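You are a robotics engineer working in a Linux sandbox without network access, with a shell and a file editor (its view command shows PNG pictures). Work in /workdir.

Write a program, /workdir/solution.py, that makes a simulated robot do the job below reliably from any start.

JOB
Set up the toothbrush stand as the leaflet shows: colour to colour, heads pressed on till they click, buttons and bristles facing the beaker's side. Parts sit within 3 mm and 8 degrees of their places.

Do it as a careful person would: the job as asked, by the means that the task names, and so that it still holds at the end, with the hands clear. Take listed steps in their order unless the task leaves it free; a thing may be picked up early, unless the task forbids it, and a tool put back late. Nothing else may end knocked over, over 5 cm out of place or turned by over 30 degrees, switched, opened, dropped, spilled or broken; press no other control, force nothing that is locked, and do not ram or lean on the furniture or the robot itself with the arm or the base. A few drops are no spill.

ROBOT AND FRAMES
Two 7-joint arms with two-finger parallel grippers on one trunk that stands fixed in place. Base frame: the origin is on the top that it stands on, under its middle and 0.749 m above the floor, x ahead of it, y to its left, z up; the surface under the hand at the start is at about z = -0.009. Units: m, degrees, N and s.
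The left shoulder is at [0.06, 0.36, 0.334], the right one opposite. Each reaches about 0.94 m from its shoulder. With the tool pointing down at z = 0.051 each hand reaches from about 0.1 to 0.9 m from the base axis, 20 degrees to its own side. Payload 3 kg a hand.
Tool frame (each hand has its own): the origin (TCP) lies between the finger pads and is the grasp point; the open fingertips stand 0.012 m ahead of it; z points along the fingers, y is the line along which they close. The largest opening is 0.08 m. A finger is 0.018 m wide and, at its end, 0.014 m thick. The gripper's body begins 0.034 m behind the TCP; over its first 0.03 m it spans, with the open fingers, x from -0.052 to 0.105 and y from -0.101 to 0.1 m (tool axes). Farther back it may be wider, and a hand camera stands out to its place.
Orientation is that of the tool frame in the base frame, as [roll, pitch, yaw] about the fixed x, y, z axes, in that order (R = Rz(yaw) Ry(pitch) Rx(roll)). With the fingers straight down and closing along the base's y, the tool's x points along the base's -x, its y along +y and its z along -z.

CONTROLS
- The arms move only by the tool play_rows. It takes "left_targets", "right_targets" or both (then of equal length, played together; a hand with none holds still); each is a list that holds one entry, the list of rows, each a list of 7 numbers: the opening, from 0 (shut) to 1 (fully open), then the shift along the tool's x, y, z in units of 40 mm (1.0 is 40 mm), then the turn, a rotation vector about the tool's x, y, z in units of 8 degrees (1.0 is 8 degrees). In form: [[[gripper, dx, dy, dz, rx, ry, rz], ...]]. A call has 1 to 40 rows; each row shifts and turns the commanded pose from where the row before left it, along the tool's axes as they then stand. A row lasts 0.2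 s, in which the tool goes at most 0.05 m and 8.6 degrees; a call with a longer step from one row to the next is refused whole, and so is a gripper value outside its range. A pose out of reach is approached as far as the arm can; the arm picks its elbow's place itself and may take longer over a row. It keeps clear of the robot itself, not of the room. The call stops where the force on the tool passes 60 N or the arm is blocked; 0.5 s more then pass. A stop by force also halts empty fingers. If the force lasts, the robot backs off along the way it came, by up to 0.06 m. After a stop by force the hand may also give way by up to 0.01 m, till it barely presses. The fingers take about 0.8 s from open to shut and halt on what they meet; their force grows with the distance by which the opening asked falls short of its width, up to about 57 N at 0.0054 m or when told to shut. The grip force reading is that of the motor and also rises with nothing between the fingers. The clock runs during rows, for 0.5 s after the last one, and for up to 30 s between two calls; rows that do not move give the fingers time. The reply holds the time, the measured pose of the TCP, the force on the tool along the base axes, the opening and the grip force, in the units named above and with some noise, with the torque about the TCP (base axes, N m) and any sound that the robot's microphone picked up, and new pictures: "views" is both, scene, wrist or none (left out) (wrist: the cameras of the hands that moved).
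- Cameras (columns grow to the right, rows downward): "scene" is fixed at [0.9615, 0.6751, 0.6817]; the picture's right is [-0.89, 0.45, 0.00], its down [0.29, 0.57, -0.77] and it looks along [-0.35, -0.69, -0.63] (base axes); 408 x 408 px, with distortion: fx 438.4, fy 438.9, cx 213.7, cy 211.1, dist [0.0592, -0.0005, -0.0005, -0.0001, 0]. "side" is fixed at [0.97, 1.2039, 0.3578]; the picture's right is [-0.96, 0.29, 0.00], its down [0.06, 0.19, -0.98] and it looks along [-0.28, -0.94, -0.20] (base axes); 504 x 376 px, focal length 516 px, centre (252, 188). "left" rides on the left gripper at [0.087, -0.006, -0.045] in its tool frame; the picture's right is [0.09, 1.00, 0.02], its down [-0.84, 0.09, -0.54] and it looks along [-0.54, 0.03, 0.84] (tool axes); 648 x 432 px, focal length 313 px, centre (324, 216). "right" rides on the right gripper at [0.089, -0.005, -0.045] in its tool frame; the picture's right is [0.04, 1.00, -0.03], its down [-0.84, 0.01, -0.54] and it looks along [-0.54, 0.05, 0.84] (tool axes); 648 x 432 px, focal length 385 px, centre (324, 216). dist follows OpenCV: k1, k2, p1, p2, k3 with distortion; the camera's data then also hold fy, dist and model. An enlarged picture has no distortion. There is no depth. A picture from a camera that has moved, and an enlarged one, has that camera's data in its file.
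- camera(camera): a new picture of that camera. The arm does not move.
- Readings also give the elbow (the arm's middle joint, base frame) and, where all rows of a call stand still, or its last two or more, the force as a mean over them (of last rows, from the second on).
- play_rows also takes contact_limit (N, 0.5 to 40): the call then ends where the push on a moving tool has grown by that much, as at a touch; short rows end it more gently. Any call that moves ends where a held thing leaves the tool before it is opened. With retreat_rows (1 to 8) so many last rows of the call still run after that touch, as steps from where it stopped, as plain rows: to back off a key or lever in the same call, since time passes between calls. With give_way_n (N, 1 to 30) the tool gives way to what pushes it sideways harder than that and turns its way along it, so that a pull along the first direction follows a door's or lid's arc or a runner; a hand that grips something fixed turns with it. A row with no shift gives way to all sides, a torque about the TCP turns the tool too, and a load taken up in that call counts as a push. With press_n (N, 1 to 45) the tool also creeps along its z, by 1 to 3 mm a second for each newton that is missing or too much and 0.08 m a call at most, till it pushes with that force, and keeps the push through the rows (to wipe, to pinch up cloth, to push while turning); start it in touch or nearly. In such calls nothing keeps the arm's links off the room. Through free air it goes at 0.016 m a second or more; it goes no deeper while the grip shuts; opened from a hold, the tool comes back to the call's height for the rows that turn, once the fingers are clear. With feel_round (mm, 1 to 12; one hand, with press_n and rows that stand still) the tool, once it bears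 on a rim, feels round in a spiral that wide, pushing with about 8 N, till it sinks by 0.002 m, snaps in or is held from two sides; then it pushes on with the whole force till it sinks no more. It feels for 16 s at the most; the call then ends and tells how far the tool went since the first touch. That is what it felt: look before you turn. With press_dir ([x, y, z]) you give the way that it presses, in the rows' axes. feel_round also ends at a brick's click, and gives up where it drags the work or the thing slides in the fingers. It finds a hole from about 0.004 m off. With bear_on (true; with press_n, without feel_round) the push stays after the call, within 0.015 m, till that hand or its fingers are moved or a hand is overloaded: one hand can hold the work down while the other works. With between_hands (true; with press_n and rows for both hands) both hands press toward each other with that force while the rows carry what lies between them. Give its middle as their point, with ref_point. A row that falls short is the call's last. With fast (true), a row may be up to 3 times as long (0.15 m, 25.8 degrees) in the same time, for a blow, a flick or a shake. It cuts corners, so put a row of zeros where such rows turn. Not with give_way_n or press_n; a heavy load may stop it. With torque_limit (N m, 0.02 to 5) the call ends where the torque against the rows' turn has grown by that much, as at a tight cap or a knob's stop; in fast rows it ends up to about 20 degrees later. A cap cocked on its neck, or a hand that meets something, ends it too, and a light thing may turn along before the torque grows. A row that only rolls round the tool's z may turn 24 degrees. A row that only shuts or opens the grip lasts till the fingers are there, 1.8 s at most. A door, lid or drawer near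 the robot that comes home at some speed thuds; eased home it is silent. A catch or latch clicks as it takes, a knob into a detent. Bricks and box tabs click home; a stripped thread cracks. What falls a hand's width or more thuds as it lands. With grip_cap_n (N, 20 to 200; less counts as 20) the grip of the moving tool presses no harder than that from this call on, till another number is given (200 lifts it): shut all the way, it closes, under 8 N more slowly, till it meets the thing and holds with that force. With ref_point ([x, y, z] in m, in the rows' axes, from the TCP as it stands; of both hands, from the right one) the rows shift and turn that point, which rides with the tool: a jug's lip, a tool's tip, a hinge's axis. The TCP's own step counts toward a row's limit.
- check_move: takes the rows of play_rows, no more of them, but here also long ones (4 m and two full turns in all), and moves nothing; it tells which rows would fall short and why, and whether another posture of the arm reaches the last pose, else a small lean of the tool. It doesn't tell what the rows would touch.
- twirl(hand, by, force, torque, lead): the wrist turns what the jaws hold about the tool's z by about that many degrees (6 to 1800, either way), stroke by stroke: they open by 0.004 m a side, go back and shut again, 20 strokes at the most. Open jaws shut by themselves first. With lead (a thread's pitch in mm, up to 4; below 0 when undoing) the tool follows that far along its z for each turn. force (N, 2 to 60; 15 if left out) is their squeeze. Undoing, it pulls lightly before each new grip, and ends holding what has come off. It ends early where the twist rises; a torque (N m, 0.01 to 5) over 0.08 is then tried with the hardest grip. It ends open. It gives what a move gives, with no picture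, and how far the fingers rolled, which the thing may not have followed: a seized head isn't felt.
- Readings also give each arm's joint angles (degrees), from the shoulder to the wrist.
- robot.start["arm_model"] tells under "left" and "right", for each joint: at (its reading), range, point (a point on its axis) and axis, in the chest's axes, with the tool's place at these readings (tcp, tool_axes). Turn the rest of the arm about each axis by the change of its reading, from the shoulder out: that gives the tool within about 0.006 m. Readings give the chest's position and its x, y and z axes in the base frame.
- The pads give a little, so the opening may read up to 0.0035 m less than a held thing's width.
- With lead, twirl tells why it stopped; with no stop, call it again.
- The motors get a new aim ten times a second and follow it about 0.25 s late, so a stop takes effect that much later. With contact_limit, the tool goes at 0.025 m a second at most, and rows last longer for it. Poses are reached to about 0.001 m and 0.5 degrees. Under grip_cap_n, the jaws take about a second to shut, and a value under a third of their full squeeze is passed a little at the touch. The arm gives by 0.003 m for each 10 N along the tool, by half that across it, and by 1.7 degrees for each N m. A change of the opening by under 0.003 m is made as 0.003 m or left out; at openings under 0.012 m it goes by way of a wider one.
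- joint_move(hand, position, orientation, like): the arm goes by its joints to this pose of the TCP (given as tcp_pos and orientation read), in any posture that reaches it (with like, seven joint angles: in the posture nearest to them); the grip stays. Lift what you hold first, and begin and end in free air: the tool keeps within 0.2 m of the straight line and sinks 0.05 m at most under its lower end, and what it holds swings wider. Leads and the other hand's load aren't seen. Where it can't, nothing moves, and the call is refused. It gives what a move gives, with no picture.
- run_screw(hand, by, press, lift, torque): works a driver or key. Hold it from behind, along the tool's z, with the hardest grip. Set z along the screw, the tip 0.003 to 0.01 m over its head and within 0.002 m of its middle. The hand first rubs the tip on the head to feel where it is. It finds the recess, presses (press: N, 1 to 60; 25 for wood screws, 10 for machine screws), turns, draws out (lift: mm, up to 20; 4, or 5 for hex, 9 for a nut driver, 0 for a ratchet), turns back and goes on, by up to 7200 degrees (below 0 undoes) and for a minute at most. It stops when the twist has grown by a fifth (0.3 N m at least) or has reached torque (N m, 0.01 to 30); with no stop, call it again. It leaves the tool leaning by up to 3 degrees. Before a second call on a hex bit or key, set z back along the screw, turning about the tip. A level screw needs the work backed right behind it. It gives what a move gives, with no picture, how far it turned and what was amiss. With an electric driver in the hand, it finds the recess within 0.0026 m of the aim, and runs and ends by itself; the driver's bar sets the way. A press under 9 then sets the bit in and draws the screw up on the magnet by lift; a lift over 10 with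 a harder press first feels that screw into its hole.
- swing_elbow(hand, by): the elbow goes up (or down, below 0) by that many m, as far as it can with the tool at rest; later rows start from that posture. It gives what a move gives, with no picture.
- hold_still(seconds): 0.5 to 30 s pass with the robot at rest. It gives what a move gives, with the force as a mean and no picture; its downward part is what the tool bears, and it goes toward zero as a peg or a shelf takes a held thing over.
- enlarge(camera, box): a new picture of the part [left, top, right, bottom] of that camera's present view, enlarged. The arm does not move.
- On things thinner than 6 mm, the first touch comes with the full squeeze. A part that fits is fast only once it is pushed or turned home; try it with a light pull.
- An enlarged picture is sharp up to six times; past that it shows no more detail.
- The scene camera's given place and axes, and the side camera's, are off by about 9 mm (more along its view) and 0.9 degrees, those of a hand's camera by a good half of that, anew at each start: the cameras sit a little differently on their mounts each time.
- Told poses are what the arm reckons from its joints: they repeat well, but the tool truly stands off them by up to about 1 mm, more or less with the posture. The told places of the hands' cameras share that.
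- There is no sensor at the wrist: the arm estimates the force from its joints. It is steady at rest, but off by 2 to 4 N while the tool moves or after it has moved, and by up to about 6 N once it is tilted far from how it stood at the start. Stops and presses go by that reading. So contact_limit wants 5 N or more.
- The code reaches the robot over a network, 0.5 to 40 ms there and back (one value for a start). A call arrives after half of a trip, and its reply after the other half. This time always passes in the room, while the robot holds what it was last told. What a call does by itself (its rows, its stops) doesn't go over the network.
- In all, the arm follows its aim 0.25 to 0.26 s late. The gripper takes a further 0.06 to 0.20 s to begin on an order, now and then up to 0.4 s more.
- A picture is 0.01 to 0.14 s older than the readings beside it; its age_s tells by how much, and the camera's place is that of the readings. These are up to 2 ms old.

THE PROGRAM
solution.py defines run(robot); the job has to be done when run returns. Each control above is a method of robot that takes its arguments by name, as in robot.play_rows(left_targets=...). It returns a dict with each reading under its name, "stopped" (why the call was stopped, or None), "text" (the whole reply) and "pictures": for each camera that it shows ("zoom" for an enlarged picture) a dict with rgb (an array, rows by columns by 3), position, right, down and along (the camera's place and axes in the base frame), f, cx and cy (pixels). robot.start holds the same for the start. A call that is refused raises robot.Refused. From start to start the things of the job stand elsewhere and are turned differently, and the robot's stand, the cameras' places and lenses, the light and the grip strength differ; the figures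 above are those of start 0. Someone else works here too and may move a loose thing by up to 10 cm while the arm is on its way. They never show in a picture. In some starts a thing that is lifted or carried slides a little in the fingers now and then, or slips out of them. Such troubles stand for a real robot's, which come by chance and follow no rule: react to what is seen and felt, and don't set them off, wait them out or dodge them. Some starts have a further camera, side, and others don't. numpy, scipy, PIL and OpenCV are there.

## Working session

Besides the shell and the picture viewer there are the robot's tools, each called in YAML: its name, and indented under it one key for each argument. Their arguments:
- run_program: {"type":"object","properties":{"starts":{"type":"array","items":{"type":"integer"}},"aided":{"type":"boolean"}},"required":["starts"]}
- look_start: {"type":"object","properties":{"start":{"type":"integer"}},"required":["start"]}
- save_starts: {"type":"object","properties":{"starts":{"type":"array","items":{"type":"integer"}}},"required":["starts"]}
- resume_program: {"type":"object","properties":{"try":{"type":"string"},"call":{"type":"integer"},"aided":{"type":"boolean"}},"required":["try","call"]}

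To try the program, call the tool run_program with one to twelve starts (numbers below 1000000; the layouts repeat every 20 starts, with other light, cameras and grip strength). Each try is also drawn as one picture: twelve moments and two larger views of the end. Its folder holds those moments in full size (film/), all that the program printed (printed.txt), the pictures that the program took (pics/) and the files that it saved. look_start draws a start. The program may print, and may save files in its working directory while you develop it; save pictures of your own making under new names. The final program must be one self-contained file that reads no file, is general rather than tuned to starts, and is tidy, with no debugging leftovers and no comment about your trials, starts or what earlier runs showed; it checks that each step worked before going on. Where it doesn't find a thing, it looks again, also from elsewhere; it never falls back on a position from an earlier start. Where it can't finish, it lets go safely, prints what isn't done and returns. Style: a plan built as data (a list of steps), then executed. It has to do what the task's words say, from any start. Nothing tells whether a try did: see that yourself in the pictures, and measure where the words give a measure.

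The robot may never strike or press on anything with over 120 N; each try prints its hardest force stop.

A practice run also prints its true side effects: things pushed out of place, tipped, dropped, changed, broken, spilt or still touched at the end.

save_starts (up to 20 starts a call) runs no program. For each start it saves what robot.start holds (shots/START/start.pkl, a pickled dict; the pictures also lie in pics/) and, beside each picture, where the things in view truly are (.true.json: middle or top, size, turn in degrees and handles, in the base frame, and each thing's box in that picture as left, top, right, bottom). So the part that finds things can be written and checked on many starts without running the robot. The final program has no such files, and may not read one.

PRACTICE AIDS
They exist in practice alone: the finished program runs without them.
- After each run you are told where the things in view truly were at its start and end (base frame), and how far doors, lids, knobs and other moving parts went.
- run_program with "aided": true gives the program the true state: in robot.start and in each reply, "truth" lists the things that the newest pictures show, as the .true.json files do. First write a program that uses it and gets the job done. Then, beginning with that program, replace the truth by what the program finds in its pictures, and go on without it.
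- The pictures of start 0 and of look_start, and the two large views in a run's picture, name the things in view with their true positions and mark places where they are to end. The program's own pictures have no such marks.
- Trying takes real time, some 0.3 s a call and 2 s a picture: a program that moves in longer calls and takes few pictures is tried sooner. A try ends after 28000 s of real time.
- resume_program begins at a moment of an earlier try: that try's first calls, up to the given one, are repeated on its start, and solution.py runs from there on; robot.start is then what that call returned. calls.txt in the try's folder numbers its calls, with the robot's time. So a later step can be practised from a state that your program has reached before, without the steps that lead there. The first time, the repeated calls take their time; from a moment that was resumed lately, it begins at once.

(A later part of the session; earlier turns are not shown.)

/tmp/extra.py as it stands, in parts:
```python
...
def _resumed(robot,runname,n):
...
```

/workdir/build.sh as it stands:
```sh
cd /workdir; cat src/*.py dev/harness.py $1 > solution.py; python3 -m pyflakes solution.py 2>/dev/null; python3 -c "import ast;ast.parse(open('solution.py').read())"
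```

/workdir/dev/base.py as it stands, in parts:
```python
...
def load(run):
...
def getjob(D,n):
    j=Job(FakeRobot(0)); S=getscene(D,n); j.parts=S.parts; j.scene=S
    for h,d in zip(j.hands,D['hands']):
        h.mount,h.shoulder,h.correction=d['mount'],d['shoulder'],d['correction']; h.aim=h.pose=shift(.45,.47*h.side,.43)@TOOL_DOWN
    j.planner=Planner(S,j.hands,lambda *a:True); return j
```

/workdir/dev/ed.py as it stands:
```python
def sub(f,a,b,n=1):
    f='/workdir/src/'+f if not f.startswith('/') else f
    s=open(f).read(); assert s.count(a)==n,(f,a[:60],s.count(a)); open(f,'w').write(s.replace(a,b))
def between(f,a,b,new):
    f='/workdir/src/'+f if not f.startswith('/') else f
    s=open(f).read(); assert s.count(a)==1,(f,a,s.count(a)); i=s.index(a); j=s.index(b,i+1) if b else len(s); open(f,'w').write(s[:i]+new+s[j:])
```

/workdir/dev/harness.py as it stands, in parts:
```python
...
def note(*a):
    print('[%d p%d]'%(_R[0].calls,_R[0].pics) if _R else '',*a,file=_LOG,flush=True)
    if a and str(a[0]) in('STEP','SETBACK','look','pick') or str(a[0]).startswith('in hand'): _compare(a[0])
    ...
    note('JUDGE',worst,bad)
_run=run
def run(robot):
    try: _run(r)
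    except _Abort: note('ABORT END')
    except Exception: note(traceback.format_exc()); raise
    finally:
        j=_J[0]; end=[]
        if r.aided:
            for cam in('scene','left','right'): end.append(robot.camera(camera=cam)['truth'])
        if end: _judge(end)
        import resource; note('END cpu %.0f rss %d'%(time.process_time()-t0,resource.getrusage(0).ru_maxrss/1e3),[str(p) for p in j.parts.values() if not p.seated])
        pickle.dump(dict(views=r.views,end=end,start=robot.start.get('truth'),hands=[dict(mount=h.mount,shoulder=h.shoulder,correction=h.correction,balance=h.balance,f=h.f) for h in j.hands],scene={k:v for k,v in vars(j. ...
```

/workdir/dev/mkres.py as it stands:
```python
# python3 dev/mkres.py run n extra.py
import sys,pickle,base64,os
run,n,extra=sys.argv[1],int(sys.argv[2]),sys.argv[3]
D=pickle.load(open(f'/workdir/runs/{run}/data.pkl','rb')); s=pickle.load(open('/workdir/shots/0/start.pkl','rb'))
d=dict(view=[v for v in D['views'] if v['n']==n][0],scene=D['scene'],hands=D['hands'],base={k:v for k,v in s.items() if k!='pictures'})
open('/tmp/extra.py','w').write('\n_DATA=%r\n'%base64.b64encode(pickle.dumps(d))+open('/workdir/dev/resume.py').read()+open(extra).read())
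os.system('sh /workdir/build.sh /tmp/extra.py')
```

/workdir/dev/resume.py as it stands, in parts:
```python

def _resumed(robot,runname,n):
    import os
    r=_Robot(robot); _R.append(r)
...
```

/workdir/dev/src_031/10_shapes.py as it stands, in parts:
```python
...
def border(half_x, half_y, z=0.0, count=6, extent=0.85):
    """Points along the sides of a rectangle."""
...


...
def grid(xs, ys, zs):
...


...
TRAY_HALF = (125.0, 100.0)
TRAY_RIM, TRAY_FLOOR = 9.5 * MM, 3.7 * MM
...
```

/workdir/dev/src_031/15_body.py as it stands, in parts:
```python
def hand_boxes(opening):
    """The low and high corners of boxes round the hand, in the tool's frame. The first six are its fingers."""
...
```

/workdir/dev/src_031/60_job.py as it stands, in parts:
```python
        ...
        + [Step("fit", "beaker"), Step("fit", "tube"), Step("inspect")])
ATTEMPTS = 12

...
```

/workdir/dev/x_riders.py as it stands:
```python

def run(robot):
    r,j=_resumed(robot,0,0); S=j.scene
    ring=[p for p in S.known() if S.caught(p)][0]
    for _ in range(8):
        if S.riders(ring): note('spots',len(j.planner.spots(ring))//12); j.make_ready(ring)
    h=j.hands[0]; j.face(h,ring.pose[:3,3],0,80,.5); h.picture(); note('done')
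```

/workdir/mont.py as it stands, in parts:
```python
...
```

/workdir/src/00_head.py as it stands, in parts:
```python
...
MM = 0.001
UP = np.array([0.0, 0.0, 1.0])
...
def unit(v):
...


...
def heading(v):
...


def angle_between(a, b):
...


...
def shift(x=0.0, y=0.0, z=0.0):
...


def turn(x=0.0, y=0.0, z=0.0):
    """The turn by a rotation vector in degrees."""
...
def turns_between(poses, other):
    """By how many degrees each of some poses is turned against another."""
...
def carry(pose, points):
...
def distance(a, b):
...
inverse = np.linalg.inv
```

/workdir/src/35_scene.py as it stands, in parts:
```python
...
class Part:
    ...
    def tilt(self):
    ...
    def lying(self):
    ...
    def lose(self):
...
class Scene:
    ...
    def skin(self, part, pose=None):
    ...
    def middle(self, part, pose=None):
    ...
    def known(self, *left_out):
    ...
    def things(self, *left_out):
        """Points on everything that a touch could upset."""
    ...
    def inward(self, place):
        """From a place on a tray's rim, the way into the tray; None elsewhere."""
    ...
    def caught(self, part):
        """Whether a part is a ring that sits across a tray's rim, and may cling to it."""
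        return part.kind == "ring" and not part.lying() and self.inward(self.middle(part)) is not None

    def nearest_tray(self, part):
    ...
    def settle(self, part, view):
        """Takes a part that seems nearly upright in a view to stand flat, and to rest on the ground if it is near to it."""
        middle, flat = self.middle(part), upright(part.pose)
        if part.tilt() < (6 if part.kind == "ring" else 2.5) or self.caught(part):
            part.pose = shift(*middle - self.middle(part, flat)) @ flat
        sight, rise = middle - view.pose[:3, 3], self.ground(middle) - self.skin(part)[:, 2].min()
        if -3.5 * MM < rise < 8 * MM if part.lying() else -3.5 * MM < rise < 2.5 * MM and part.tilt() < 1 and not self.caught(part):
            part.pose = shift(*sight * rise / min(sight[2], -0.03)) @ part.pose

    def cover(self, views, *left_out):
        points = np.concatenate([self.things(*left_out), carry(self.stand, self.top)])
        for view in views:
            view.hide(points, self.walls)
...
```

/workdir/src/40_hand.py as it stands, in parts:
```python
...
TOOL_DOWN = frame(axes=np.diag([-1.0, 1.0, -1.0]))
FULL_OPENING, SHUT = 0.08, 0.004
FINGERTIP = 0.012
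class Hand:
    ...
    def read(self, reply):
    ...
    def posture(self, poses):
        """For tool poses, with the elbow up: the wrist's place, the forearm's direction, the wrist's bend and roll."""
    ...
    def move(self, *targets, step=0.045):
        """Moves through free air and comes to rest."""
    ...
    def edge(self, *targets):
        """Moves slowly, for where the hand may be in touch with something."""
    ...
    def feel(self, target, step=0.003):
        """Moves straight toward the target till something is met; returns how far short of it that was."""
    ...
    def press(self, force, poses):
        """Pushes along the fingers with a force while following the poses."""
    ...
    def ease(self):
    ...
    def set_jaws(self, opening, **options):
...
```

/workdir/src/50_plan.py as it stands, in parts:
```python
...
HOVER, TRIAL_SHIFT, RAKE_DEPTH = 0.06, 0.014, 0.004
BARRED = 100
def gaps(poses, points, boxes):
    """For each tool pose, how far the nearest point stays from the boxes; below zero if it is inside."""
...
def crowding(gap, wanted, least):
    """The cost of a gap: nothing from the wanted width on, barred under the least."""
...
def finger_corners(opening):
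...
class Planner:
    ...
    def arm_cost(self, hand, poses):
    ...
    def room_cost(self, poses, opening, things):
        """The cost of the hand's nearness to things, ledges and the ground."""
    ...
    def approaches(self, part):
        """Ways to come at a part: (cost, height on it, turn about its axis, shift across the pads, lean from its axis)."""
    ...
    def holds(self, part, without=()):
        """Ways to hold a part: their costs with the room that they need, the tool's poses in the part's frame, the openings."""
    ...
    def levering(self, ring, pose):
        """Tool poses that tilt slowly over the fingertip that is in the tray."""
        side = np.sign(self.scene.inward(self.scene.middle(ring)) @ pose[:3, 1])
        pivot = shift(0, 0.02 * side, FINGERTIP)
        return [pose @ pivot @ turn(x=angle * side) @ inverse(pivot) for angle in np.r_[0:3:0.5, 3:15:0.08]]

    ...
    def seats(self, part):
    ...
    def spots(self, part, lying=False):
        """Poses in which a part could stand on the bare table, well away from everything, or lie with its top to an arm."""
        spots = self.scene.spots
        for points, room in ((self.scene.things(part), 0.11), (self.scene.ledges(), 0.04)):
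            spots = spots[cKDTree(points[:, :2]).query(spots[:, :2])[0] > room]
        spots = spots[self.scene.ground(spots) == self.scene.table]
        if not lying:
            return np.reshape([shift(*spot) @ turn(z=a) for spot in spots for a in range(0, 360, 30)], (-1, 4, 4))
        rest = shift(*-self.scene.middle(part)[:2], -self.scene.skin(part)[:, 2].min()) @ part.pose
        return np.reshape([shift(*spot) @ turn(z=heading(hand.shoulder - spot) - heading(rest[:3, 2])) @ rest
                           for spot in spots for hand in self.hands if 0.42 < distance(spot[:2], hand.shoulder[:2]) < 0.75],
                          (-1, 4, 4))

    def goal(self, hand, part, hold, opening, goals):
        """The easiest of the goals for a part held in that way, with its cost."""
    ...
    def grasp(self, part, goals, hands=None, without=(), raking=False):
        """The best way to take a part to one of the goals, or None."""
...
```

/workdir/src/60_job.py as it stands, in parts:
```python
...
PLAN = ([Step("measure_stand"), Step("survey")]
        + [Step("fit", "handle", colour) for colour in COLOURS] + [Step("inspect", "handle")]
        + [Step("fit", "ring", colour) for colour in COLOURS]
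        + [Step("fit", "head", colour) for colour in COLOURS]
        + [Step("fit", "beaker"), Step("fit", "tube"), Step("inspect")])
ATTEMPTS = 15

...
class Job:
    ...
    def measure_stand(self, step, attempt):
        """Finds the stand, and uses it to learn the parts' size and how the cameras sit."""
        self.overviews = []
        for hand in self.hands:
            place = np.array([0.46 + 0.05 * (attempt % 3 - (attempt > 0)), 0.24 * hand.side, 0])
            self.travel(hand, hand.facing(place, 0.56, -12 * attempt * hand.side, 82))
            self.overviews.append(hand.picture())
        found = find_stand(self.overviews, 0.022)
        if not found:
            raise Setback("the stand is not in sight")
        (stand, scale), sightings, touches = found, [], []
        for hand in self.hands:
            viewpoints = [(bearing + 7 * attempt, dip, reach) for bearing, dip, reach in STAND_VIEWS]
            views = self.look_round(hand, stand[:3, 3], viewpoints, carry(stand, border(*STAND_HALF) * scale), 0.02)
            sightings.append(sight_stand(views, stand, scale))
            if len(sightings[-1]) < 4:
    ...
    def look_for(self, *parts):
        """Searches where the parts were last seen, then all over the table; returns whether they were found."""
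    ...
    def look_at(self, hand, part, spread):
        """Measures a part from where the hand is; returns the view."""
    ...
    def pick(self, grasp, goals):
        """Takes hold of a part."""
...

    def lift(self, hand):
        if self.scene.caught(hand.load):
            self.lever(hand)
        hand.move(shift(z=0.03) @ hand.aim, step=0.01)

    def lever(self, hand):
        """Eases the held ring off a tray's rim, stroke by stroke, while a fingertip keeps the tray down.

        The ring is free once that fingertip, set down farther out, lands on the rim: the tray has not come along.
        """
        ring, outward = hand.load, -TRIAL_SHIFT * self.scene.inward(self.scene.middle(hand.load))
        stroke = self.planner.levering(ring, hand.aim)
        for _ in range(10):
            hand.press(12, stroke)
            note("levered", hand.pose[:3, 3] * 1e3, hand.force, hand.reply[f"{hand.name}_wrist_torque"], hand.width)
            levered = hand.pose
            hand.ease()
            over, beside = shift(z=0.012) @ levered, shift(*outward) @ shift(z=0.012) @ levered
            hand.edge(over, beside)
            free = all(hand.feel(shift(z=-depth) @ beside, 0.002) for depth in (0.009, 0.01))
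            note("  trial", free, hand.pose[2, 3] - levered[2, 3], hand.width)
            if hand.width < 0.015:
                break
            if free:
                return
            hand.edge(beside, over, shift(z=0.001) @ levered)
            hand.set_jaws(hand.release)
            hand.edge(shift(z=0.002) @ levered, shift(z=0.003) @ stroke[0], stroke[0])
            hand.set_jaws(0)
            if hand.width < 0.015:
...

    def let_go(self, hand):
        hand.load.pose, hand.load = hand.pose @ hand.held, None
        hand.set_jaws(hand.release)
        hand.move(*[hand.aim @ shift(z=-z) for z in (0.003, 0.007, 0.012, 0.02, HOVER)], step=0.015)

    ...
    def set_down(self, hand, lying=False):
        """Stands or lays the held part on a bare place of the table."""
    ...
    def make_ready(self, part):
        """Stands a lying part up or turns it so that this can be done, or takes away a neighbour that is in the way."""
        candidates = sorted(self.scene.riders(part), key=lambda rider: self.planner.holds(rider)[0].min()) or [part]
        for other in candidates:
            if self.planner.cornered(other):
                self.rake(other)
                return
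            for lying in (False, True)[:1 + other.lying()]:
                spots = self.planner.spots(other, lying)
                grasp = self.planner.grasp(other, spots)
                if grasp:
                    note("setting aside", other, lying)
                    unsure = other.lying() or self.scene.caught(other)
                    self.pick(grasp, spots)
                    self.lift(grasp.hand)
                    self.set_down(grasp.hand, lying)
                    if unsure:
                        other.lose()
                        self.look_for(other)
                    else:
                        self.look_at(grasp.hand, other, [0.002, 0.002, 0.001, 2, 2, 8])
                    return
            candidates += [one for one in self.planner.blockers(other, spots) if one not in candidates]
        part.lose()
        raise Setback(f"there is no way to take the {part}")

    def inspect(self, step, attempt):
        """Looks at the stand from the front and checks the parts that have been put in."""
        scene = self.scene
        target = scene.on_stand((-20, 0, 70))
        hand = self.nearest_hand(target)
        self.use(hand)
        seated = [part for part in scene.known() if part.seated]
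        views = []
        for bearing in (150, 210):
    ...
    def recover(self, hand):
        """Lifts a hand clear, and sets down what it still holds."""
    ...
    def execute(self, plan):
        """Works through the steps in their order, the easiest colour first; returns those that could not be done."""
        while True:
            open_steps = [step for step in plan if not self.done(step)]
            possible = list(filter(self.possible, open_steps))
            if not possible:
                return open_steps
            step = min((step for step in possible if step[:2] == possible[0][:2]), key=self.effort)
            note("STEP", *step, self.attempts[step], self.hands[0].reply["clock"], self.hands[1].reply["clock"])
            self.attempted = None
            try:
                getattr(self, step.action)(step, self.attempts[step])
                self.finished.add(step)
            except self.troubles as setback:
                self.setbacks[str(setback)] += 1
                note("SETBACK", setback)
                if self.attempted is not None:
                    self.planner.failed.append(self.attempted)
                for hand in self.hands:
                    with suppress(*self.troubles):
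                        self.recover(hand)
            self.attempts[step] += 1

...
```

resume_program:
  try: "031_start175"
  call: 238
  aided: true

```text
start 175: the program ran to its end; ended at 523 s after 102 calls; force stops 0; side effects: none; picture: runs/036_start175/film.png
truly, at the start (base frame, m): toothbrush stand middle [0.444, -0.059, 0.014], turned 92.0 degrees; toothbrush handle middle [0.381, -0.295, 0.08], turned -41.0 degrees; marker ring middle [0.544, 0.357, 0.004], turned 45.0 degrees; toothbrush handle middle [0.458, -0.283, 0.08], turned 33.0 degrees; marker ring middle [0.537, 0.142, 0.008], turned -143.0 degrees; toothbrush handle middle [0.419, -0.407, 0.08], turned 118.0 degrees; marker ring middle [0.669, 0.217, 0.009], turned 113.0 degrees; toothbrush handle middle [0.472, -0.408, 0.08], turned 165.0 degrees; marker ring middle [0.632, 0.23, 0.008], turned -48.0 degrees; rinsing beaker middle [0.551, -0.363, 0.043], turned 153.0 degrees; travel toothpaste middle [0.441, 0.286, 0.068], turned 93.0 degrees; brush head middle [0.478, 0.172, 0.04], turned 40.0 degrees; brush head middle [0.503, 0.199, 0.04], turned 89.0 degrees; brush head middle [0.551, 0.231, 0.04], turned 12.0 degrees; brush head middle [0.54, 0.268, 0.04], turned 43.0 degrees; brush head tray middle [0.525, 0.219, 0.007], turned 69.0 degrees
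truly, at the end (base frame, m): toothbrush stand middle [0.444, -0.059, 0.014], turned 92.0 degrees; toothbrush handle middle [0.406, -0.151, 0.085], turned 91.0 degrees; marker ring middle [0.406, -0.151, 0.136], turned 26.0 degrees; toothbrush handle middle [0.403, -0.09, 0.085], turned 92.0 degrees; marker ring middle [0.403, -0.091, 0.136], turned -128.0 degrees; toothbrush handle middle [0.401, -0.03, 0.085], turned 92.0 degrees; marker ring middle [0.669, 0.217, 0.009], turned 113.0 degrees; toothbrush handle middle [0.399, 0.031, 0.085], turned 92.0 degrees; marker ring middle [0.4, 0.031, 0.136], turned -77.0 degrees; rinsing beaker middle [0.551, -0.363, 0.043], turned 153.0 degrees; travel toothpaste middle [0.589, 0.49, 0.065], turned 121.0 degrees; brush head middle [0.472, 0.43, 0.036], turned 60.0 degrees; brush head middle [0.563, 0.039, 0.036], turned 91.0 degrees; brush head middle [0.56, -0.082, 0.036], turned 0.0 degrees; brush head middle [0.592, 0.37, 0.036], turned 59.0 degrees; brush head tray middle [0.525, 0.219, 0.007], turned 69.0 degrees
```

```bash
cd /workdir && d=$(ls -d runs/*_start175 | tail -1); cat $d/log.txt | grep -v "look \|gripped" | sed 's/  */ /g' | cut -c1-160; ls $d; tail -3 $d/calls.txt; head -3 $d/calls.txt
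```

```text
[2 p2] spots 197
[3 p2] setting aside head (orange) False
[7 p3] pick head (orange) left 0.4 [500.5 199.1 55.5] lean 0 turn 75 open 31.8
[14 p4] in hand 0.90 [-0.3 0.2 -0.7] [0.6 0.4 0. ] w 6.7
[16 p4] stopped stopped in row 17 (left hand): the force on the tool changed by as much as was asked; the commanded pose now lies on the row's line, as far alon
[21 p5] spots 187
[24 p5] setting aside head (teal) False
[28 p6] pick head (teal) right 2.4 [551.3 232.2 55.5] lean 0 turn -0 open 21.2
[35 p7] in hand 0.91 [-0.9 -0.3 0.1] [0.3 1.2 0. ] w 6.8
[42 p8] spots 175
[45 p8] setting aside head (purple) False
[49 p9] pick head (purple) left 0.2 [538.7 268.2 55.5] lean 0 turn 180 open 21.2
[56 p10] in hand 0.95 [-0.2 -0.2 0.2] [ 0.7 0.3 -0. ] w 7.0
[63 p11] spots 157
[64 p11] setting aside head (yellow) False
[68 p12] pick head (yellow) left 0.6 [477.4 173.1 55.5] lean 0 turn 180 open 21.2
[75 p13] in hand 0.94 [-0. -0.1 0.3] [ 0.5 -0.1 -0. ] w 6.8
[82 p14] spots 139
[83 p14] setting aside tube False
[87 p15] pick tube left 0.5 [440.9 286. 113.3] lean 0 turn 180 open 53.1
[94 p16] in hand 0.88 [-0.2 -0. 0.1] [-0.1 0.2 0.6] w 43.7
[102 p18] done
calls.txt
film
film.png
log.txt
pics
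printed.txt
solution.py
338 518.5 s check_move
339 522.7 s play_rows
340 522.7 s enlarge
1 0.1 s check_move
2 2.8 s play_rows
3 2.8 s enlarge
```

```bash
cd /workdir && python3 - <<'E'
s=open('dev/harness.py').read()
i=s.index("        pickle.dump(dict(views")
line=s[i:].strip()
s=s[:i]+"        _dump(r,j,end)\n"
s=s.replace("_run=run\n","def _dump(r,j,end=()):\n    robot=r.r\n    "+line+"\n_run=run\n")
open('dev/harness.py','w').write(s)
E
echo "    _dump(r,j)" >> dev/x_riders.py; python3 dev/mkres.py 031_start175 57 dev/x_riders.py
```

```text
(no output)
```

resume_program:
  try: "031_start175"
  call: 238
  aided: true

```text
start 175: the program ran to its end; ended at 524 s after 102 calls; force stops 0; side effects: none; picture: runs/037_start175/film.png
truly, at the start (base frame, m): toothbrush stand middle [0.444, -0.059, 0.014], turned 92.0 degrees; toothbrush handle middle [0.381, -0.295, 0.08], turned -41.0 degrees; marker ring middle [0.544, 0.357, 0.004], turned 45.0 degrees; toothbrush handle middle [0.458, -0.283, 0.08], turned 33.0 degrees; marker ring middle [0.537, 0.142, 0.008], turned -143.0 degrees; toothbrush handle middle [0.419, -0.407, 0.08], turned 118.0 degrees; marker ring middle [0.669, 0.217, 0.009], turned 113.0 degrees; toothbrush handle middle [0.472, -0.408, 0.08], turned 165.0 degrees; marker ring middle [0.632, 0.23, 0.008], turned -48.0 degrees; rinsing beaker middle [0.551, -0.363, 0.043], turned 153.0 degrees; travel toothpaste middle [0.441, 0.286, 0.068], turned 93.0 degrees; brush head middle [0.478, 0.172, 0.04], turned 40.0 degrees; brush head middle [0.503, 0.199, 0.04], turned 89.0 degrees; brush head middle [0.551, 0.231, 0.04], turned 12.0 degrees; brush head middle [0.54, 0.268, 0.04], turned 43.0 degrees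; brush head tray middle [0.525, 0.219, 0.007], turned 69.0 degrees
truly, at the end (base frame, m): toothbrush stand middle [0.444, -0.059, 0.014], turned 92.0 degrees; toothbrush handle middle [0.406, -0.151, 0.085], turned 91.0 degrees; marker ring middle [0.406, -0.151, 0.136], turned 26.0 degrees; toothbrush handle middle [0.403, -0.09, 0.085], turned 92.0 degrees; marker ring middle [0.403, -0.091, 0.136], turned -128.0 degrees; toothbrush handle middle [0.401, -0.03, 0.085], turned 92.0 degrees; marker ring middle [0.669, 0.217, 0.009], turned 113.0 degrees; toothbrush handle middle [0.399, 0.031, 0.085], turned 92.0 degrees; marker ring middle [0.4, 0.031, 0.136], turned -77.0 degrees; rinsing beaker middle [0.551, -0.363, 0.043], turned 153.0 degrees; travel toothpaste middle [0.59, 0.491, 0.065], turned 120.0 degrees; brush head middle [0.472, 0.43, 0.036], turned 60.0 degrees; brush head middle [0.569, 0.039, 0.036], turned 97.0 degrees; brush head middle [0.56, -0.081, 0.036], turned 0.0 degrees; brush head middle [0.592, 0.371, 0.036], turned 60.0 degrees; brush head tray middle [0.525, 0.219, 0.007], turned 69.0 degrees
```

```bash
cd /workdir && d=$(ls -d runs/*_start175 | tail -1); tail -2 $d/log.txt; tail -1 $d/calls.txt; python3 dev/mkres.py 031_start193 57 dev/x_riders.py
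```

```text
[99 p17] look tube 0.92 0.50 [-0.9 -0.7  0.1] [0.1 0.4 0.4]
[102 p18] done
340 523.9 s enlarge
```

resume_program:
  try: "031_start193"
  call: 242
  aided: true

```text
start 193: the program ran to its end; ended at 484 s after 87 calls; force stops 0; side effects: none; picture: runs/038_start193/film.png
truly, at the start (base frame, m): toothbrush stand middle [0.471, 0.031, 0.01], turned 103.0 degrees; toothbrush handle middle [0.532, -0.158, 0.075], turned 60.0 degrees; marker ring middle [0.507, 0.299, 0.004], turned -46.0 degrees; toothbrush handle middle [0.429, -0.278, 0.075], turned -93.0 degrees; marker ring middle [0.566, 0.418, 0.005], turned 10.0 degrees; toothbrush handle middle [0.465, -0.173, 0.075], turned -155.0 degrees; marker ring middle [0.542, 0.376, 0.004], turned 70.0 degrees; toothbrush handle middle [0.542, -0.263, 0.075], turned -129.0 degrees; marker ring middle [0.405, 0.445, 0.0], turned -38.0 degrees; rinsing beaker middle [0.612, -0.282, 0.038], turned 113.0 degrees; travel toothpaste middle [0.465, 0.451, 0.059], turned 7.0 degrees; brush head middle [0.463, 0.24, 0.035], turned 87.0 degrees; brush head middle [0.445, 0.275, 0.035], turned 141.0 degrees; brush head middle [0.477, 0.312, 0.035], turned 73.0 degrees; brush head middle [0.446, 0.353, 0.035], turned 157.0 degrees; brush head tray middle [0.458, 0.298, 0.003], turned 100.0 degrees
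truly, at the end (base frame, m): toothbrush stand middle [0.471, 0.031, 0.01], turned 103.0 degrees; toothbrush handle middle [0.45, -0.064, 0.079], turned 104.0 degrees; marker ring middle [0.451, -0.064, 0.129], turned -121.0 degrees; toothbrush handle middle [0.437, -0.006, 0.079], turned 103.0 degrees; marker ring middle [0.566, 0.418, 0.005], turned 10.0 degrees; toothbrush handle middle [0.425, 0.051, 0.079], turned 100.0 degrees; marker ring middle [0.425, 0.05, 0.129], turned 64.0 degrees; toothbrush handle middle [0.412, 0.108, 0.079], turned 101.0 degrees; marker ring middle [0.412, 0.108, 0.129], turned -175.0 degrees; rinsing beaker middle [0.612, -0.282, 0.038], turned 113.0 degrees; travel toothpaste middle [0.258, 0.579, 0.059], turned 34.0 degrees; brush head middle [0.381, 0.55, 0.031], turned 120.0 degrees; brush head middle [0.26, 0.311, 0.031], turned 150.0 degrees; brush head middle [0.592, 0.159, 0.031], turned 60.0 degrees; brush head middle [0.5, 0.582, 0.031], turned 179.0 degrees; hand towel middle [0.337, -0.866, 0.404], its own corners [[0.315, -0.7, 0.262], [0.345, -1.025, 0.262], [0.364, -1.032, 0.264], [0.327, -0.713, 0.263]], 9% lying open
```

```bash
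cd /workdir && d=$(ls -d runs/*_start193 | tail -1); grep "spots\|aside\|done" $d/log.txt; tail -1 $d/calls.txt
```

```text
[2 p2] spots 136
[3 p2] setting aside head (teal) False
[21 p5] spots 131
[22 p5] setting aside head (orange) False
[40 p8] spots 117
[44 p8] setting aside head (yellow) False
[62 p11] spots 104
[68 p11] setting aside tube False
[87 p15] done
329 484.3 s enlarge
```

```bash
cd /workdir && cat > dev/props.py <<'E'

def props(self, helper, hand, ring, pose):
    tray = self.scene.nearest_tray(ring)
    spots = carry(tray, border(105, 80, (TRAY_FLOOR - TRAY_RIM) / MM, 24, 1))
    spots = spots[distance(spots, ring.pose[:3, 3]) < 0.14]
    leans = [turn(z=a) @ turn(y=lean) @ TOOL_DOWN for a in range(0, 360, 15) for lean in (-35, -20, 20, 35)]
    leans = [shift(z=-carry(lean, finger_corners(SHUT))[:, 2].min()) @ lean for lean in leans]
    poses = np.array([shift(*spot) @ lean for spot in spots for lean in leans])
    at, to = carry(inverse(tray), poses[:, :3, 3])[:, :2], carry(inverse(tray), ring.pose[:3, 3])[:2]
    lever = np.min([(TRAY_HALF + s * at) / np.maximum(TRAY_HALF + s * to, 1) for s in (-1, 1)], (0, 2))
    wrist, forearm = helper.posture(poses)[:2]
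    other_wrist, other_forearm = hand.posture(pose)[:2]
    arms = np.min([distance(wrist - a * forearm, other_wrist - b * other_forearm) for a in (0, 0.15) for b in (0, 0.15)], 0)
    costs = 30 * (1 - lever) + self.arm_cost(helper, poses) + crowding(arms, 0.22, 0.17)
    other = carry(pose, np.concatenate([grid(*np.linspace(*box, 7).T) for box in hand_boxes(0.022)]))
    poses, lever, arms, costs = (v[costs < BARRED] for v in (poses, lever, arms, costs))
    g = gaps(poses, other, hand_boxes(SHUT))
    costs += crowding(g, GAP+.005, GAP) + self.room_cost(poses, SHUT, self.scene.things(ring))
    o = np.argsort(costs)
    return [(costs[i], lever[i], arms[i], g[i], poses[i]) for i in o if costs[i] < BARRED]
GAP=.012
E
grep -n -A6 "def border\|def grid" src/*.py | cut -d- -f3-; cat > /tmp/t.py <<'E'
exec(open('dev/base.py').read()); exec(open('dev/props.py').read())
for run,n in (('037_start175',18),('038_start193',15)):
    D=pickle.load(open(f'runs/{run}/data.pkl','rb')); j=getjob(D,n); S=j.scene
    ring=[p for p in S.known() if S.caught(p)][0]
    print(carry(inverse(S.nearest_tray(ring)),ring.pose[:3,3]))
    c,H,O=j.planner.holds(ring); A=j.planner.approaches(ring)
    for i in (0,4,8,9,13,17):
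        pose=ring.pose@H[2*i]; t=time.time(); P=props(j.planner,j.hands[1],j.hands[0],ring,pose)
        print(round(A[i][0],1),c[2*i].round(1),j.planner.arm_cost(j.hands[0],pose[None]),'cam dir',heading(pose[:3,0]).round(),len(P),np.array(P[0][:4]) if P else '',(P[0][4][:3,3]-ring.pose[:3,3])*1e3 if P else '',P[0][4][:3,2] if P else '',P[0][4][:3,0] if P else '',round(time.time()-t,1))
E
python3 /tmp/t.py
```

```text
src/10_shapes.py:110:def border(half_x, half_y, z=0.0, count=6, extent=0.85):
    """Points along the sides of a rectangle."""
    along = np.linspace(-extent, extent, count)
    return np.array([(s * half_x, t * half_y, z) for s in (-1, 1) for t in along]
                    + [(t * half_x, s * half_y, z) for s in (-1, 1) for t in along])



src/10_shapes.py:122:def grid(xs, ys, zs):
    return np.array(list(itertools.product(xs, ys, zs)), float)


# The stand's frame lies in the middle of its top face, with x toward the beaker's side.
STAND_HALF = (68.0, 120.0)
STAND_HEIGHT = 28.0
[125.98  47.28  -5.78]
1.2 2.5 [0.] cam dir -135.0 0     0.6
0.0 0.0 [0.06] cam dir -111.0 0     0.6
1.2 2.0 [1.19] cam dir -87.0 0     0.5
1.2 2.5 [0.] cam dir 45.0 0     0.5
0.0 0.0 [0.] cam dir 69.0 0     0.5
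1.2 2.0 [0.] cam dir 93.0 0     0.5
[123.93  88.27  -3.17]
1.2 124.2 [0.01] cam dir -102.0 0     0.2
0.0 108.0 [0.52] cam dir -78.0 0     0.2
1.2 1.2 [102.43] cam dir -54.0 0     0.2
1.2 124.2 [0.01] cam dir 78.0 0     0.2
0.0 108.0 [0.01] cam dir 102.0 0     0.2
1.2 1.2 [0.01] cam dir 126.0 0     0.2
```

```bash
cd /workdir && sed -i 's/^    other = carry(pose, np.conc/    print("   ",len(poses),(self.arm_cost(helper, poses)<100).sum(),(arms>.17).sum(),(costs<100).sum(),helper.strain(poses).min(),np.diag(tray@tray.T)[:2])\n&/' dev/props.py && python3 /tmp/t.py; python3 - <<'E'
import json,glob
for n in (13,15):
    T=json.load(open(glob.glob(f'/workdir/shots/{n}/pics/*scene*.true.json')[0]))
    print([t for t in (T if isinstance(T,list) else T['things']) if 'tray' in t['name']])
E
```

```text
[125.98  47.28  -5.78]
    3648 1209 836 645 0.0 [0.28 0.05]
1.2 2.5 [0.] cam dir -135.0 0     0.7
    3648 1209 836 645 0.0 [0.28 0.05]
0.0 0.0 [0.06] cam dir -111.0 0     0.7
    3648 1209 836 645 0.0 [0.28 0.05]
1.2 2.0 [1.19] cam dir -87.0 0     0.7
    3648 1209 836 645 0.0 [0.28 0.05]
1.2 2.5 [0.] cam dir 45.0 0     0.7
    3648 1209 836 645 0.0 [0.28 0.05]
0.0 0.0 [0.] cam dir 69.0 0     0.7
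    3648 1209 836 645 0.0 [0.28 0.05]
1.2 2.0 [0.] cam dir 93.0 0     0.7
[123.93  88.27  -3.17]
    2880 154 962 154 0.5754949145690371 [0.21 0.09]
1.2 124.2 [0.01] cam dir -102.0 0     0.2
    2880 154 962 154 0.5754949145690371 [0.21 0.09]
0.0 108.0 [0.52] cam dir -78.0 0     0.3
    2880 154 962 154 0.5754949145690371 [0.21 0.09]
1.2 1.2 [102.43] cam dir -54.0 0     0.3
    2880 154 962 154 0.5754949145690371 [0.21 0.09]
1.2 124.2 [0.01] cam dir 78.0 0     0.3
    2880 154 962 154 0.5754949145690371 [0.21 0.09]
0.0 108.0 [0.01] cam dir 102.0 0     0.3
    2880 154 962 154 0.5754949145690371 [0.21 0.09]
1.2 1.2 [0.01] cam dir 126.0 0     0.3
[{'name': 'brush head tray', 'centre': [0.458, 0.298, 0.003], 'size': [0.223, 0.259, 0.015], 'yaw': 100.0, 'tilt': 0, 'foot_top_z': [-0.004, 0.011], 'box': [232, 243, 378, 366]}]
[{'name': 'brush head tray', 'centre': [0.525, 0.219, 0.007], 'size': [0.213, 0.272, 0.015], 'yaw': 69.0, 'tilt': 0, 'foot_top_z': [-0.001, 0.014], 'box': [197, 247, 366, 359]}]
```

```bash
cd /workdir && sed -i '/print("   "/d; s/^    o = np.argsort(costs)/    print("   ",len(poses),(g>GAP).sum(),g.max(),(self.room_cost(poses, SHUT, self.scene.things(ring))<100).sum())\n&/; s/< 0.14\]/< 0.17]/' dev/props.py && python3 /tmp/t.py
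```

```text
[125.98  47.28  -5.78]
    910 6 0.019334358685563338 51
1.2 2.5 [0.] cam dir -135.0 0     1.1
    910 9 0.024116856012850213 51
0.0 0.0 [0.06] cam dir -111.0 0     1.1
    910 20 0.03080472428446948 51
1.2 2.0 [1.19] cam dir -87.0 0     1.1
    910 163 0.04 51
1.2 2.5 [0.] cam dir 45.0 2 [29.13  0.14  0.23  0.02] [ -87.51 -110.05   14.87] [-0.09  0.33 -0.94] [ 0.24 -0.91 -0.34] 1.1
    910 135 0.04 51
0.0 0.0 [0.] cam dir 69.0 2 [30.71  0.14  0.23  0.01] [ -87.51 -110.05   14.87] [-0.09  0.33 -0.94] [ 0.24 -0.91 -0.34] 1.1
    910 94 0.04 51
1.2 2.0 [0.] cam dir 93.0 3 [31.03  0.14  0.23  0.01] [ -87.51 -110.05   14.87] [-0.09  0.33 -0.94] [ 0.24 -0.91 -0.34] 1.2
[123.93  88.27  -3.17]
    320 24 0.03033186295556823 43
1.2 124.2 [0.01] cam dir -102.0 0     0.4
    320 19 0.028981234863459056 43
0.0 108.0 [0.52] cam dir -78.0 0     0.4
    320 42 0.03004283335710337 43
1.2 1.2 [102.43] cam dir -54.0 0     0.4
    320 87 0.04 43
1.2 124.2 [0.01] cam dir 78.0 0     0.4
    320 75 0.04 43
0.0 108.0 [0.01] cam dir 102.0 0     0.4
    320 54 0.04 43
1.2 1.2 [0.01] cam dir 126.0 0     0.4
```

```bash
cd /workdir && grep "ring (purple)\|SETBACK\|in hand 0" runs/031_start175/log.txt | grep -v "sits\|^\[[0-9]* p[0-9]*\]  *ring" | sed 's/  */ /g' | cut -c1-130 | awk '/p68/{f=1} f' | head -50; cat > /tmp/t.py <<'E'
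exec(open('dev/base.py').read())
for run,n in (('031_start175',69),('031_start175',80),('031_start193',67)):
    D=load(run); j=getjob(D,n); S=j.scene
    p=[p for p in S.known() if p.kind=='ring' and not p.seated][0]; print(run,n,p.pose[:3,2],S.middle(p))
    for name,goals in (('seats',j.planner.seats(p)),('spots',j.planner.spots(p)),('lying',j.planner.spots(p,True))):
        g=j.planner.grasp(p,goals)
        print('  ',name,g and (round(g.cost,1),g.hand.name,'lean',angle_between(-(p.pose@g.hold)[:3,2],UP).round(),(inverse(g.hold)@[0,0,.0045,1])[:3]*1e3))
    c,h,o=j.planner.holds(p); A=j.planner.approaches(p)
    for i in range(0,len(c),2): print('      ',np.round(A[i//2],3),round(c[i],1),[round(j.planner.goal(j.hands[0],p,h[i],o[i],G)[0],1) for G in (j.planner.seats(p),j.planner.spots(p))],j.planner.arm_cost(j.hands[0],(p.pose@h[i])[None]))
E
python3 /tmp/t.py
```

```text
[280 p68] setting aside ring (purple) True
[283 p69] look ring (purple) 0.95 0.99 [ 0.2 1. -0.2] [ 0.4 0.9 -0. ]
[284 p69] pick ring (purple) left 1.1 [680.9 225.4 16.7] lean 35 turn -2 open 28.6
[293 p70] in hand 0.87 [-1.7 0. 1.1] [ 0.4 -0.1 0. ] w 19.1
[315 p79] setting aside ring (purple) True
[318 p80] look ring (purple) 0.99 0.99 [ 0.7 -0.5 -0.7] [ 0.8 1. -0. ]
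[319 p80] pick ring (purple) left 0.5 [619.5 9.3 16.4] lean 25 turn 0 open 28.6
[326 p81] in hand 0.88 [-1.2 0.2 1.3] [ 0.4 -0.1 0. ] w 19.1
[350 p90] setting aside ring (purple) True
[353 p91] look ring (purple) 0.95 0.99 [-0.2 -0.3 -1.3] [-1.1 3.3 -0. ]
[354 p91] pick ring (purple) left 0.2 [623.1 -28.5 16.4] lean 25 turn -0 open 28.6
[361 p92] in hand 0.82 [-1.4 -0.2 1.2] [ 0.5 -0.1 0. ] w 19.1
[384 p98] setting aside ring (purple) True
[387 p99] look ring (purple) 0.98 0.99 [-1. 0.6 -1. ] [-0. 0.8 -0. ]
[388 p99] pick ring (purple) left 0.2 [621.2 -20.6 16.4] lean 25 turn 1 open 28.6
[395 p100] in hand 0.86 [-1.5 -0.1 1.1] [ 0.4 -0.1 0. ] w 19.1
[420 p108] setting aside ring (purple) True
[423 p109] look ring (purple) 0.99 0.99 [-0.9 0.3 -1. ] [-0.4 0.9 -0. ]
[424 p109] pick ring (purple) left 0.2 [620.6 -20.1 16.4] lean 24 turn 1 open 28.6
[431 p110] in hand 0.84 [-1.5 -0.1 0.9] [ 0.3 -0.2 -0. ] w 19.1
[459 p120] setting aside ring (purple) True
[462 p121] look ring (purple) 0.97 0.99 [-0.8 0.3 -0.9] [-0.4 0.9 -0. ]
[463 p121] pick ring (purple) left 0.2 [620.9 -20.1 16.4] lean 25 turn 1 open 28.6
[470 p122] in hand 0.85 [-1.2 -0.3 1.2] [ 0.6 -0.3 -0. ] w 19.1
[495 p130] setting aside ring (purple) True
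[498 p131] look ring (purple) 0.97 0.99 [-0.7 0.3 -0.8] [-0.3 0.8 -0. ]
[499 p131] pick ring (purple) left 0.2 [621. -20.5 16.4] lean 24 turn 1 open 28.6
[506 p132] in hand 0.85 [-1. 0.1 1.2] [ 0. -0.3 0. ] w 19.1
[531 p140] setting aside ring (purple) True
[534 p141] look ring (purple) 0.98 0.99 [-0.9 0.3 -0.8] [-0.1 0.8 -0. ]
[535 p141] pick ring (purple) left 0.2 [620.5 -19.7 16.4] lean 25 turn 1 open 28.6
[542 p142] in hand 0.85 [-1.6 -0.2 1.1] [ 0.2 -0.3 0. ] w 19.1
[570 p152] setting aside ring (purple) True
[573 p153] look ring (purple) 0.98 0.99 [-0.6 0.3 -0.9] [-0.1 0.8 -0. ]
[574 p153] pick ring (purple) left 0.2 [621.4 -19.9 16.4] lean 25 turn 2 open 28.6
[581 p154] in hand 0.82 [-1.3 -0.2 0.7] [ 0.3 -0.2 0. ] w 19.1
[605 p161] setting aside ring (purple) True
[608 p162] look ring (purple) 0.98 0.99 [-0.9 0.1 -0.8] [-0.3 0.9 -0. ]
[609 p162] pick ring (purple) left 0.2 [621.1 -19.8 16.4] lean 24 turn 1 open 28.6
[616 p163] in hand 0.87 [-1.6 -0.1 1.4] [ 0.5 -0.1 0. ] w 19.1
[639 p169] setting aside ring (purple) True
[642 p170] look ring (purple) 0.98 0.99 [-0.8 -0. -1. ] [-0.1 0.9 -0. ]
[643 p170] pick ring (purple) left 0.2 [622.8 -21.2 16.4] lean 25 turn 1 open 28.6
[650 p171] in hand 0.86 [-1.5 -0.3 1. ] [ 0.5 -0.5 -0. ] w 19.1
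[685 p179] SETBACK there is no way to take the head (teal)
[691 p180] SETBACK there is no room to take the head (teal)
[699 p181] JUDGE [397.3 90. ] ['ring (purple) [ 220.9 10.1 -127.5] y0 t90', 'head (teal) [ 61.1 357.5 -162.2] y81 t79', 'head (ora
[699 p181] END cpu 134 rss 375 ['ring (purple)', 'head (teal)', 'head (orange)', 'head (purple)', 'head (yellow)', 'beaker', 'tube
031_start175 69 [-0.75  0.66 -0.01] [0.68 0.22 0.01]
   seats (np.float64(2.0), 'left', 'lean', np.float64(16.0), array([ 1.2 , -0.  ,  5.05]))
   spots None
   lying (np.float64(1.6), 'left', 'lean', np.float64(16.0), array([ 1.2 , -0.  ,  5.05]))
       [ 0.68  0.01 -1.61  0.   45.  ] 301.1 [np.float64(0.8), np.float64(218.6)] [103.71]
       [  0.68   0.01 178.39   0.   -45.  ] 105.6 [np.float64(0.8), np.float64(462.7)] [103.71]
       [ 0.28  0.01 -1.61  0.   55.  ] 174.5 [np.float64(0.8), np.float64(255.4)] [1.45]
       [  0.28   0.01 178.39   0.   -55.  ] 0.3 [np.float64(0.8), np.float64(651.1)] [1.45]
       [ 0.12  0.01 -1.61  0.   65.  ] 108.7 [np.float64(1.1), np.float64(308.4)] [0.08]
       [  0.12   0.01 178.39   0.   -65.  ] 0.1 [np.float64(1.4), np.float64(859.3)] [102.3]
       [ 0.52  0.01 -1.61  0.   75.  ] 0.9 [np.float64(1.0), np.float64(371.1)] [0.04]
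       [  0.52   0.01 178.39   0.   -75.  ] 0.9 [np.float64(1.5), np.float64(1062.0)] [104.04]
       [ 1.12  0.01 -1.61  0.   90.  ] 3.1 [np.float64(1.3), np.float64(610.3)] [0.]
       [  1.12   0.01 178.39   0.   -90.  ] 3.1 [np.float64(241.3), np.float64(1306.6)] [102.41]
       [  2.12   0.01  -1.61   0.   115.  ] 213.7 [np.float64(206.2), np.float64(2798.0)] [0.07]
       [   2.12    0.01  178.39    0.   -115.  ] 214.9 [np.float64(474.6), np.float64(2680.9)] [1.7]
031_start175 80 [ 0.89  0.45 -0.01] [0.62 0.01 0.01]
   seats (np.float64(1.2), 'left', 'lean', np.float64(26.0), array([-2.36,  0.  ,  5.43]))
   spots None
   lying (np.float64(0.5), 'left', 'lean', np.float64(26.0), array([-2.36,  0.  ,  5.43]))
       [ 0.68  0.01  0.41  0.   45.  ] 269.6 [np.float64(0.7), np.float64(218.7)] [1.]
       [  0.68   0.01 180.41   0.   -45.  ] 1.6 [np.float64(1.0), np.float64(462.6)] [1.]
       [ 0.28  0.01  0.41  0.   55.  ] 156.1 [np.float64(0.9), np.float64(255.5)] [0.39]
       [  0.28   0.01 180.41   0.   -55.  ] 0.3 [np.float64(1.0), np.float64(651.1)] [0.39]
       [ 0.12  0.01  0.41  0.   65.  ] 3.3 [np.float64(0.9), np.float64(309.0)] [0.06]
       [  0.12   0.01 180.41   0.   -65.  ] 0.1 [np.float64(1.0), np.float64(858.8)] [0.06]
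       [ 0.52  0.01  0.41  0.   75.  ] 0.5 [np.float64(0.9), np.float64(770.7)] [0.]
       [  0.52   0.01 180.41   0.   -75.  ] 0.5 [np.float64(1.0), np.float64(1167.1)] [0.]
       [ 1.12  0.01  0.41  0.   90.  ] 1.1 [np.float64(1.2), np.float64(1251.6)] [0.]
       [  1.12   0.01 180.41   0.   -90.  ] 1.1 [np.float64(241.2), np.float64(1569.4)] [0.]
       [  2.12   0.01   0.41   0.   115.  ] 2.1 [np.float64(206.3), np.float64(2782.1)] [0.]
       [   2.12    0.01  180.41    0.   -115.  ] 405.3 [np.float64(476.0), np.float64(2679.5)] [0.9]
031_start193 67 [-0.94 -0.34 -0.  ] [0.57 0.42 0.01]
   seats (np.float64(6.1), 'left', 'lean', np.float64(15.0), array([ 1.36, -0.  ,  5.33]))
   spots None
   lying None
       [ 0.68  0.01  2.45  0.   45.  ] 665.2 [np.float64(1.0), np.float64(219.0)] [105.33]
       [  0.68   0.01 182.45   0.   -45.  ] 339.9 [np.float64(1.0), np.float64(463.5)] [105.33]
       [ 0.28  0.01  2.45  0.   55.  ] 542.6 [np.float64(1.0), np.float64(255.9)] [102.48]
       [  0.28   0.01 182.45   0.   -55.  ] 226.0 [np.float64(1.0), np.float64(652.2)] [102.48]
       [ 0.12  0.01  2.45  0.   65.  ] 378.6 [np.float64(1.0), np.float64(308.7)] [1.36]
       [  0.12   0.01 182.45   0.   -65.  ] 148.2 [np.float64(1.0), np.float64(860.0)] [1.56]
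       [ 0.52  0.01  2.45  0.   75.  ] 4.5 [np.float64(1.1), np.float64(371.7)] [0.49]
       [  0.52   0.01 182.45   0.   -75.  ] 4.5 [np.float64(1.9), np.float64(1063.0)] [102.63]
       [ 1.12  0.01  2.45  0.   90.  ] 209.1 [np.float64(1.1), np.float64(470.8)] [0.01]
       [  1.12   0.01 182.45   0.   -90.  ] 209.1 [np.float64(278.5), np.float64(1308.3)] [0.01]
       [  2.12   0.01   2.45   0.   115.  ] 217.6 [np.float64(337.9), np.float64(2681.6)] [0.]
       [   2.12    0.01  182.45    0.   -115.  ] 219.7 [np.float64(459.5), np.float64(2681.9)] [0.07]
```

```bash
cd /workdir && cat > /tmp/e.py <<'E'
exec(open('/workdir/dev/ed.py').read())
between('60_job.py','    def lift(self, hand):','    def let_go(self','''    def lift(self, hand):
        hand.move(shift(z=0.03) @ hand.aim, step=0.01)

    def lever(self, hand):
        """Eases the held ring up a tray's rim while a fingertip keeps the tray down; lets go of it unless it has come free.

        It is free if that fingertip, set down farther out, lands on the rim: the tray has not come along.
        """
        ring, outward = hand.load, -TRIAL_SHIFT * self.scene.inward(self.scene.middle(hand.load))
        stroke = self.planner.levering(ring, hand.aim)
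        hand.press(12, stroke)
        note("levered", hand.pose[:3, 3] * 1e3, hand.force, hand.reply[f"{hand.name}_wrist_torque"], hand.width)
        hand.ease()
        levered = min(stroke, key=lambda pose: turns_between(pose, hand.aim))
        over, beside = shift(z=0.012) @ levered, shift(*outward) @ shift(z=0.012) @ levered
        if hand.width > 0.015:
            hand.edge(over, beside)
            free = all(hand.feel(shift(z=-depth) @ beside, 0.002) for depth in (0.009, 0.01))
            note("  trial", free, hand.pose[2, 3] - levered[2, 3], hand.width)
            if free and hand.width > 0.015:
                return True
            hand.edge(beside, over, levered)
        hand.load = None
        hand.set_jaws(hand.release + 0.003)
        hand.edge(shift(z=0.002) @ hand.aim, shift(z=0.004) @ stroke[0], shift(z=0.02) @ stroke[0])
        hand.move(stroke[0] @ shift(z=-HOVER), step=0.015)
        return False

''')
between('60_job.py','''                    note("setting aside"''','''            candidates += [one''','''                    self.set_aside(grasp, spots, lying)
                    return
''')
sub('60_job.py','''    def inspect(self, step''','''    def set_aside(self, grasp, spots, lying):
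        hand, part = grasp.hand, grasp.part
        note("setting aside", part, lying)
        caught, fallen = self.scene.caught(part), part.lying()
        self.pick(grasp, spots)
        if not caught or self.lever(hand):
            self.lift(hand)
            self.set_down(hand, lying)
        if caught or fallen:
            part.lose()
            self.look_for(part)
        else:
            self.look_at(hand, part, [0.002, 0.002, 0.001, 2, 2, 8])

    def inspect(self, step''')
sub('60_job.py','''                for hand in self.hands:
                    with suppress(*self.troubles):
                        self.recover(hand)
            self.attempts[step] += 1
''','''                for hand in self.hands:
                    with suppress(*self.troubles):
                        self.recover(hand)
                self.attempts[step] += 1
''')
sub('60_job.py','''                self.finished.add(step)
''','''                self.finished.add(step)
                self.attempts[step] += 0.5
''')
sub('60_job.py','ATTEMPTS = 15','ATTEMPTS = 12')
sub('50_plan.py','''        rest = shift(*-self.scene.middle(part)[:2], -self.scene.skin(part)[:, 2].min()) @ part.pose
''','''        slant = (part.tilt() - 45) * unit(np.cross(part.pose[:3, 2], UP)) * (part.kind == "ring")
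        rest = turn(*slant) @ part.pose
        rest = shift(*-self.scene.middle(part, rest)[:2], -self.scene.skin(part, rest)[:, 2].min()) @ rest
''')
sub('50_plan.py','''or lie with its top to an arm."""''','''or lie with its top to an arm.

        A ring on its edge is to be left aslant, so that it drops flat.
        """''')
sub('50_plan.py','pivot = shift(0, 0.02 * side, FINGERTIP)','pivot = shift(0, 0.0145 * side, FINGERTIP)')
sub('35_scene.py','''        return part.kind == "ring" and not part.lying() and self.inward(self.middle(part)) is not None
''','''        inward = self.inward(self.middle(part)) if part.kind == "ring" else None
        return inward is not None and abs(inward @ part.pose[:3, 2]) < 0.7
''')
sub('35_scene.py','''            part.pose = shift(*sight * rise / min(sight[2], -0.03)) @ part.pose
''','''            part.pose = shift(*sight * rise / min(sight[2], -0.03)) @ part.pose
        if part.kind == "ring" and part.lying() and self.trays and (self.nearest_tray(part)[:3, 3] - middle) @ part.pose[:3, 2] < 0:
            # Its faces look alike; if it has tipped off a rim, its top is toward the tray.
            part.pose = part.pose @ shift(z=part.shape.height * self.scale) @ turn(x=180)
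''')
E
python3 /tmp/e.py; cat > dev/x_rings.py <<'E'

def run(robot):
    r,j=_resumed(robot,0,0)
    try: j.execute([s for s in PLAN if s.kind=='ring'])
    except _Abort: pass
    _dump(r,j); note([(t['centre'],t['yaw'],t['tilt']) for t in robot.camera(camera='scene')['truth'] if t['name'] in('marker ring','brush head tray')])
_MAXP=75
E
python3 dev/mkres.py 037_start175 18 dev/x_rings.py
cat > rl.sh <<'E'
d=$(ls -d runs/*_start$1 | tail -1); echo $d; grep "levered\|trial\|SETBACK\|aside\|pick \|gripped\|moved brush head tray\|moved marker\|limit\|left the\|lowered\|closer\|in hand 0\|Trace\|Error\|heard\|^\[[0-9]* p[0-9]*\] \[(" $d/log.txt | sed 's/  */ /g' | cut -c1-${2:-130}; tail -1 $d/log.txt
E
```

```text
(no output)
```

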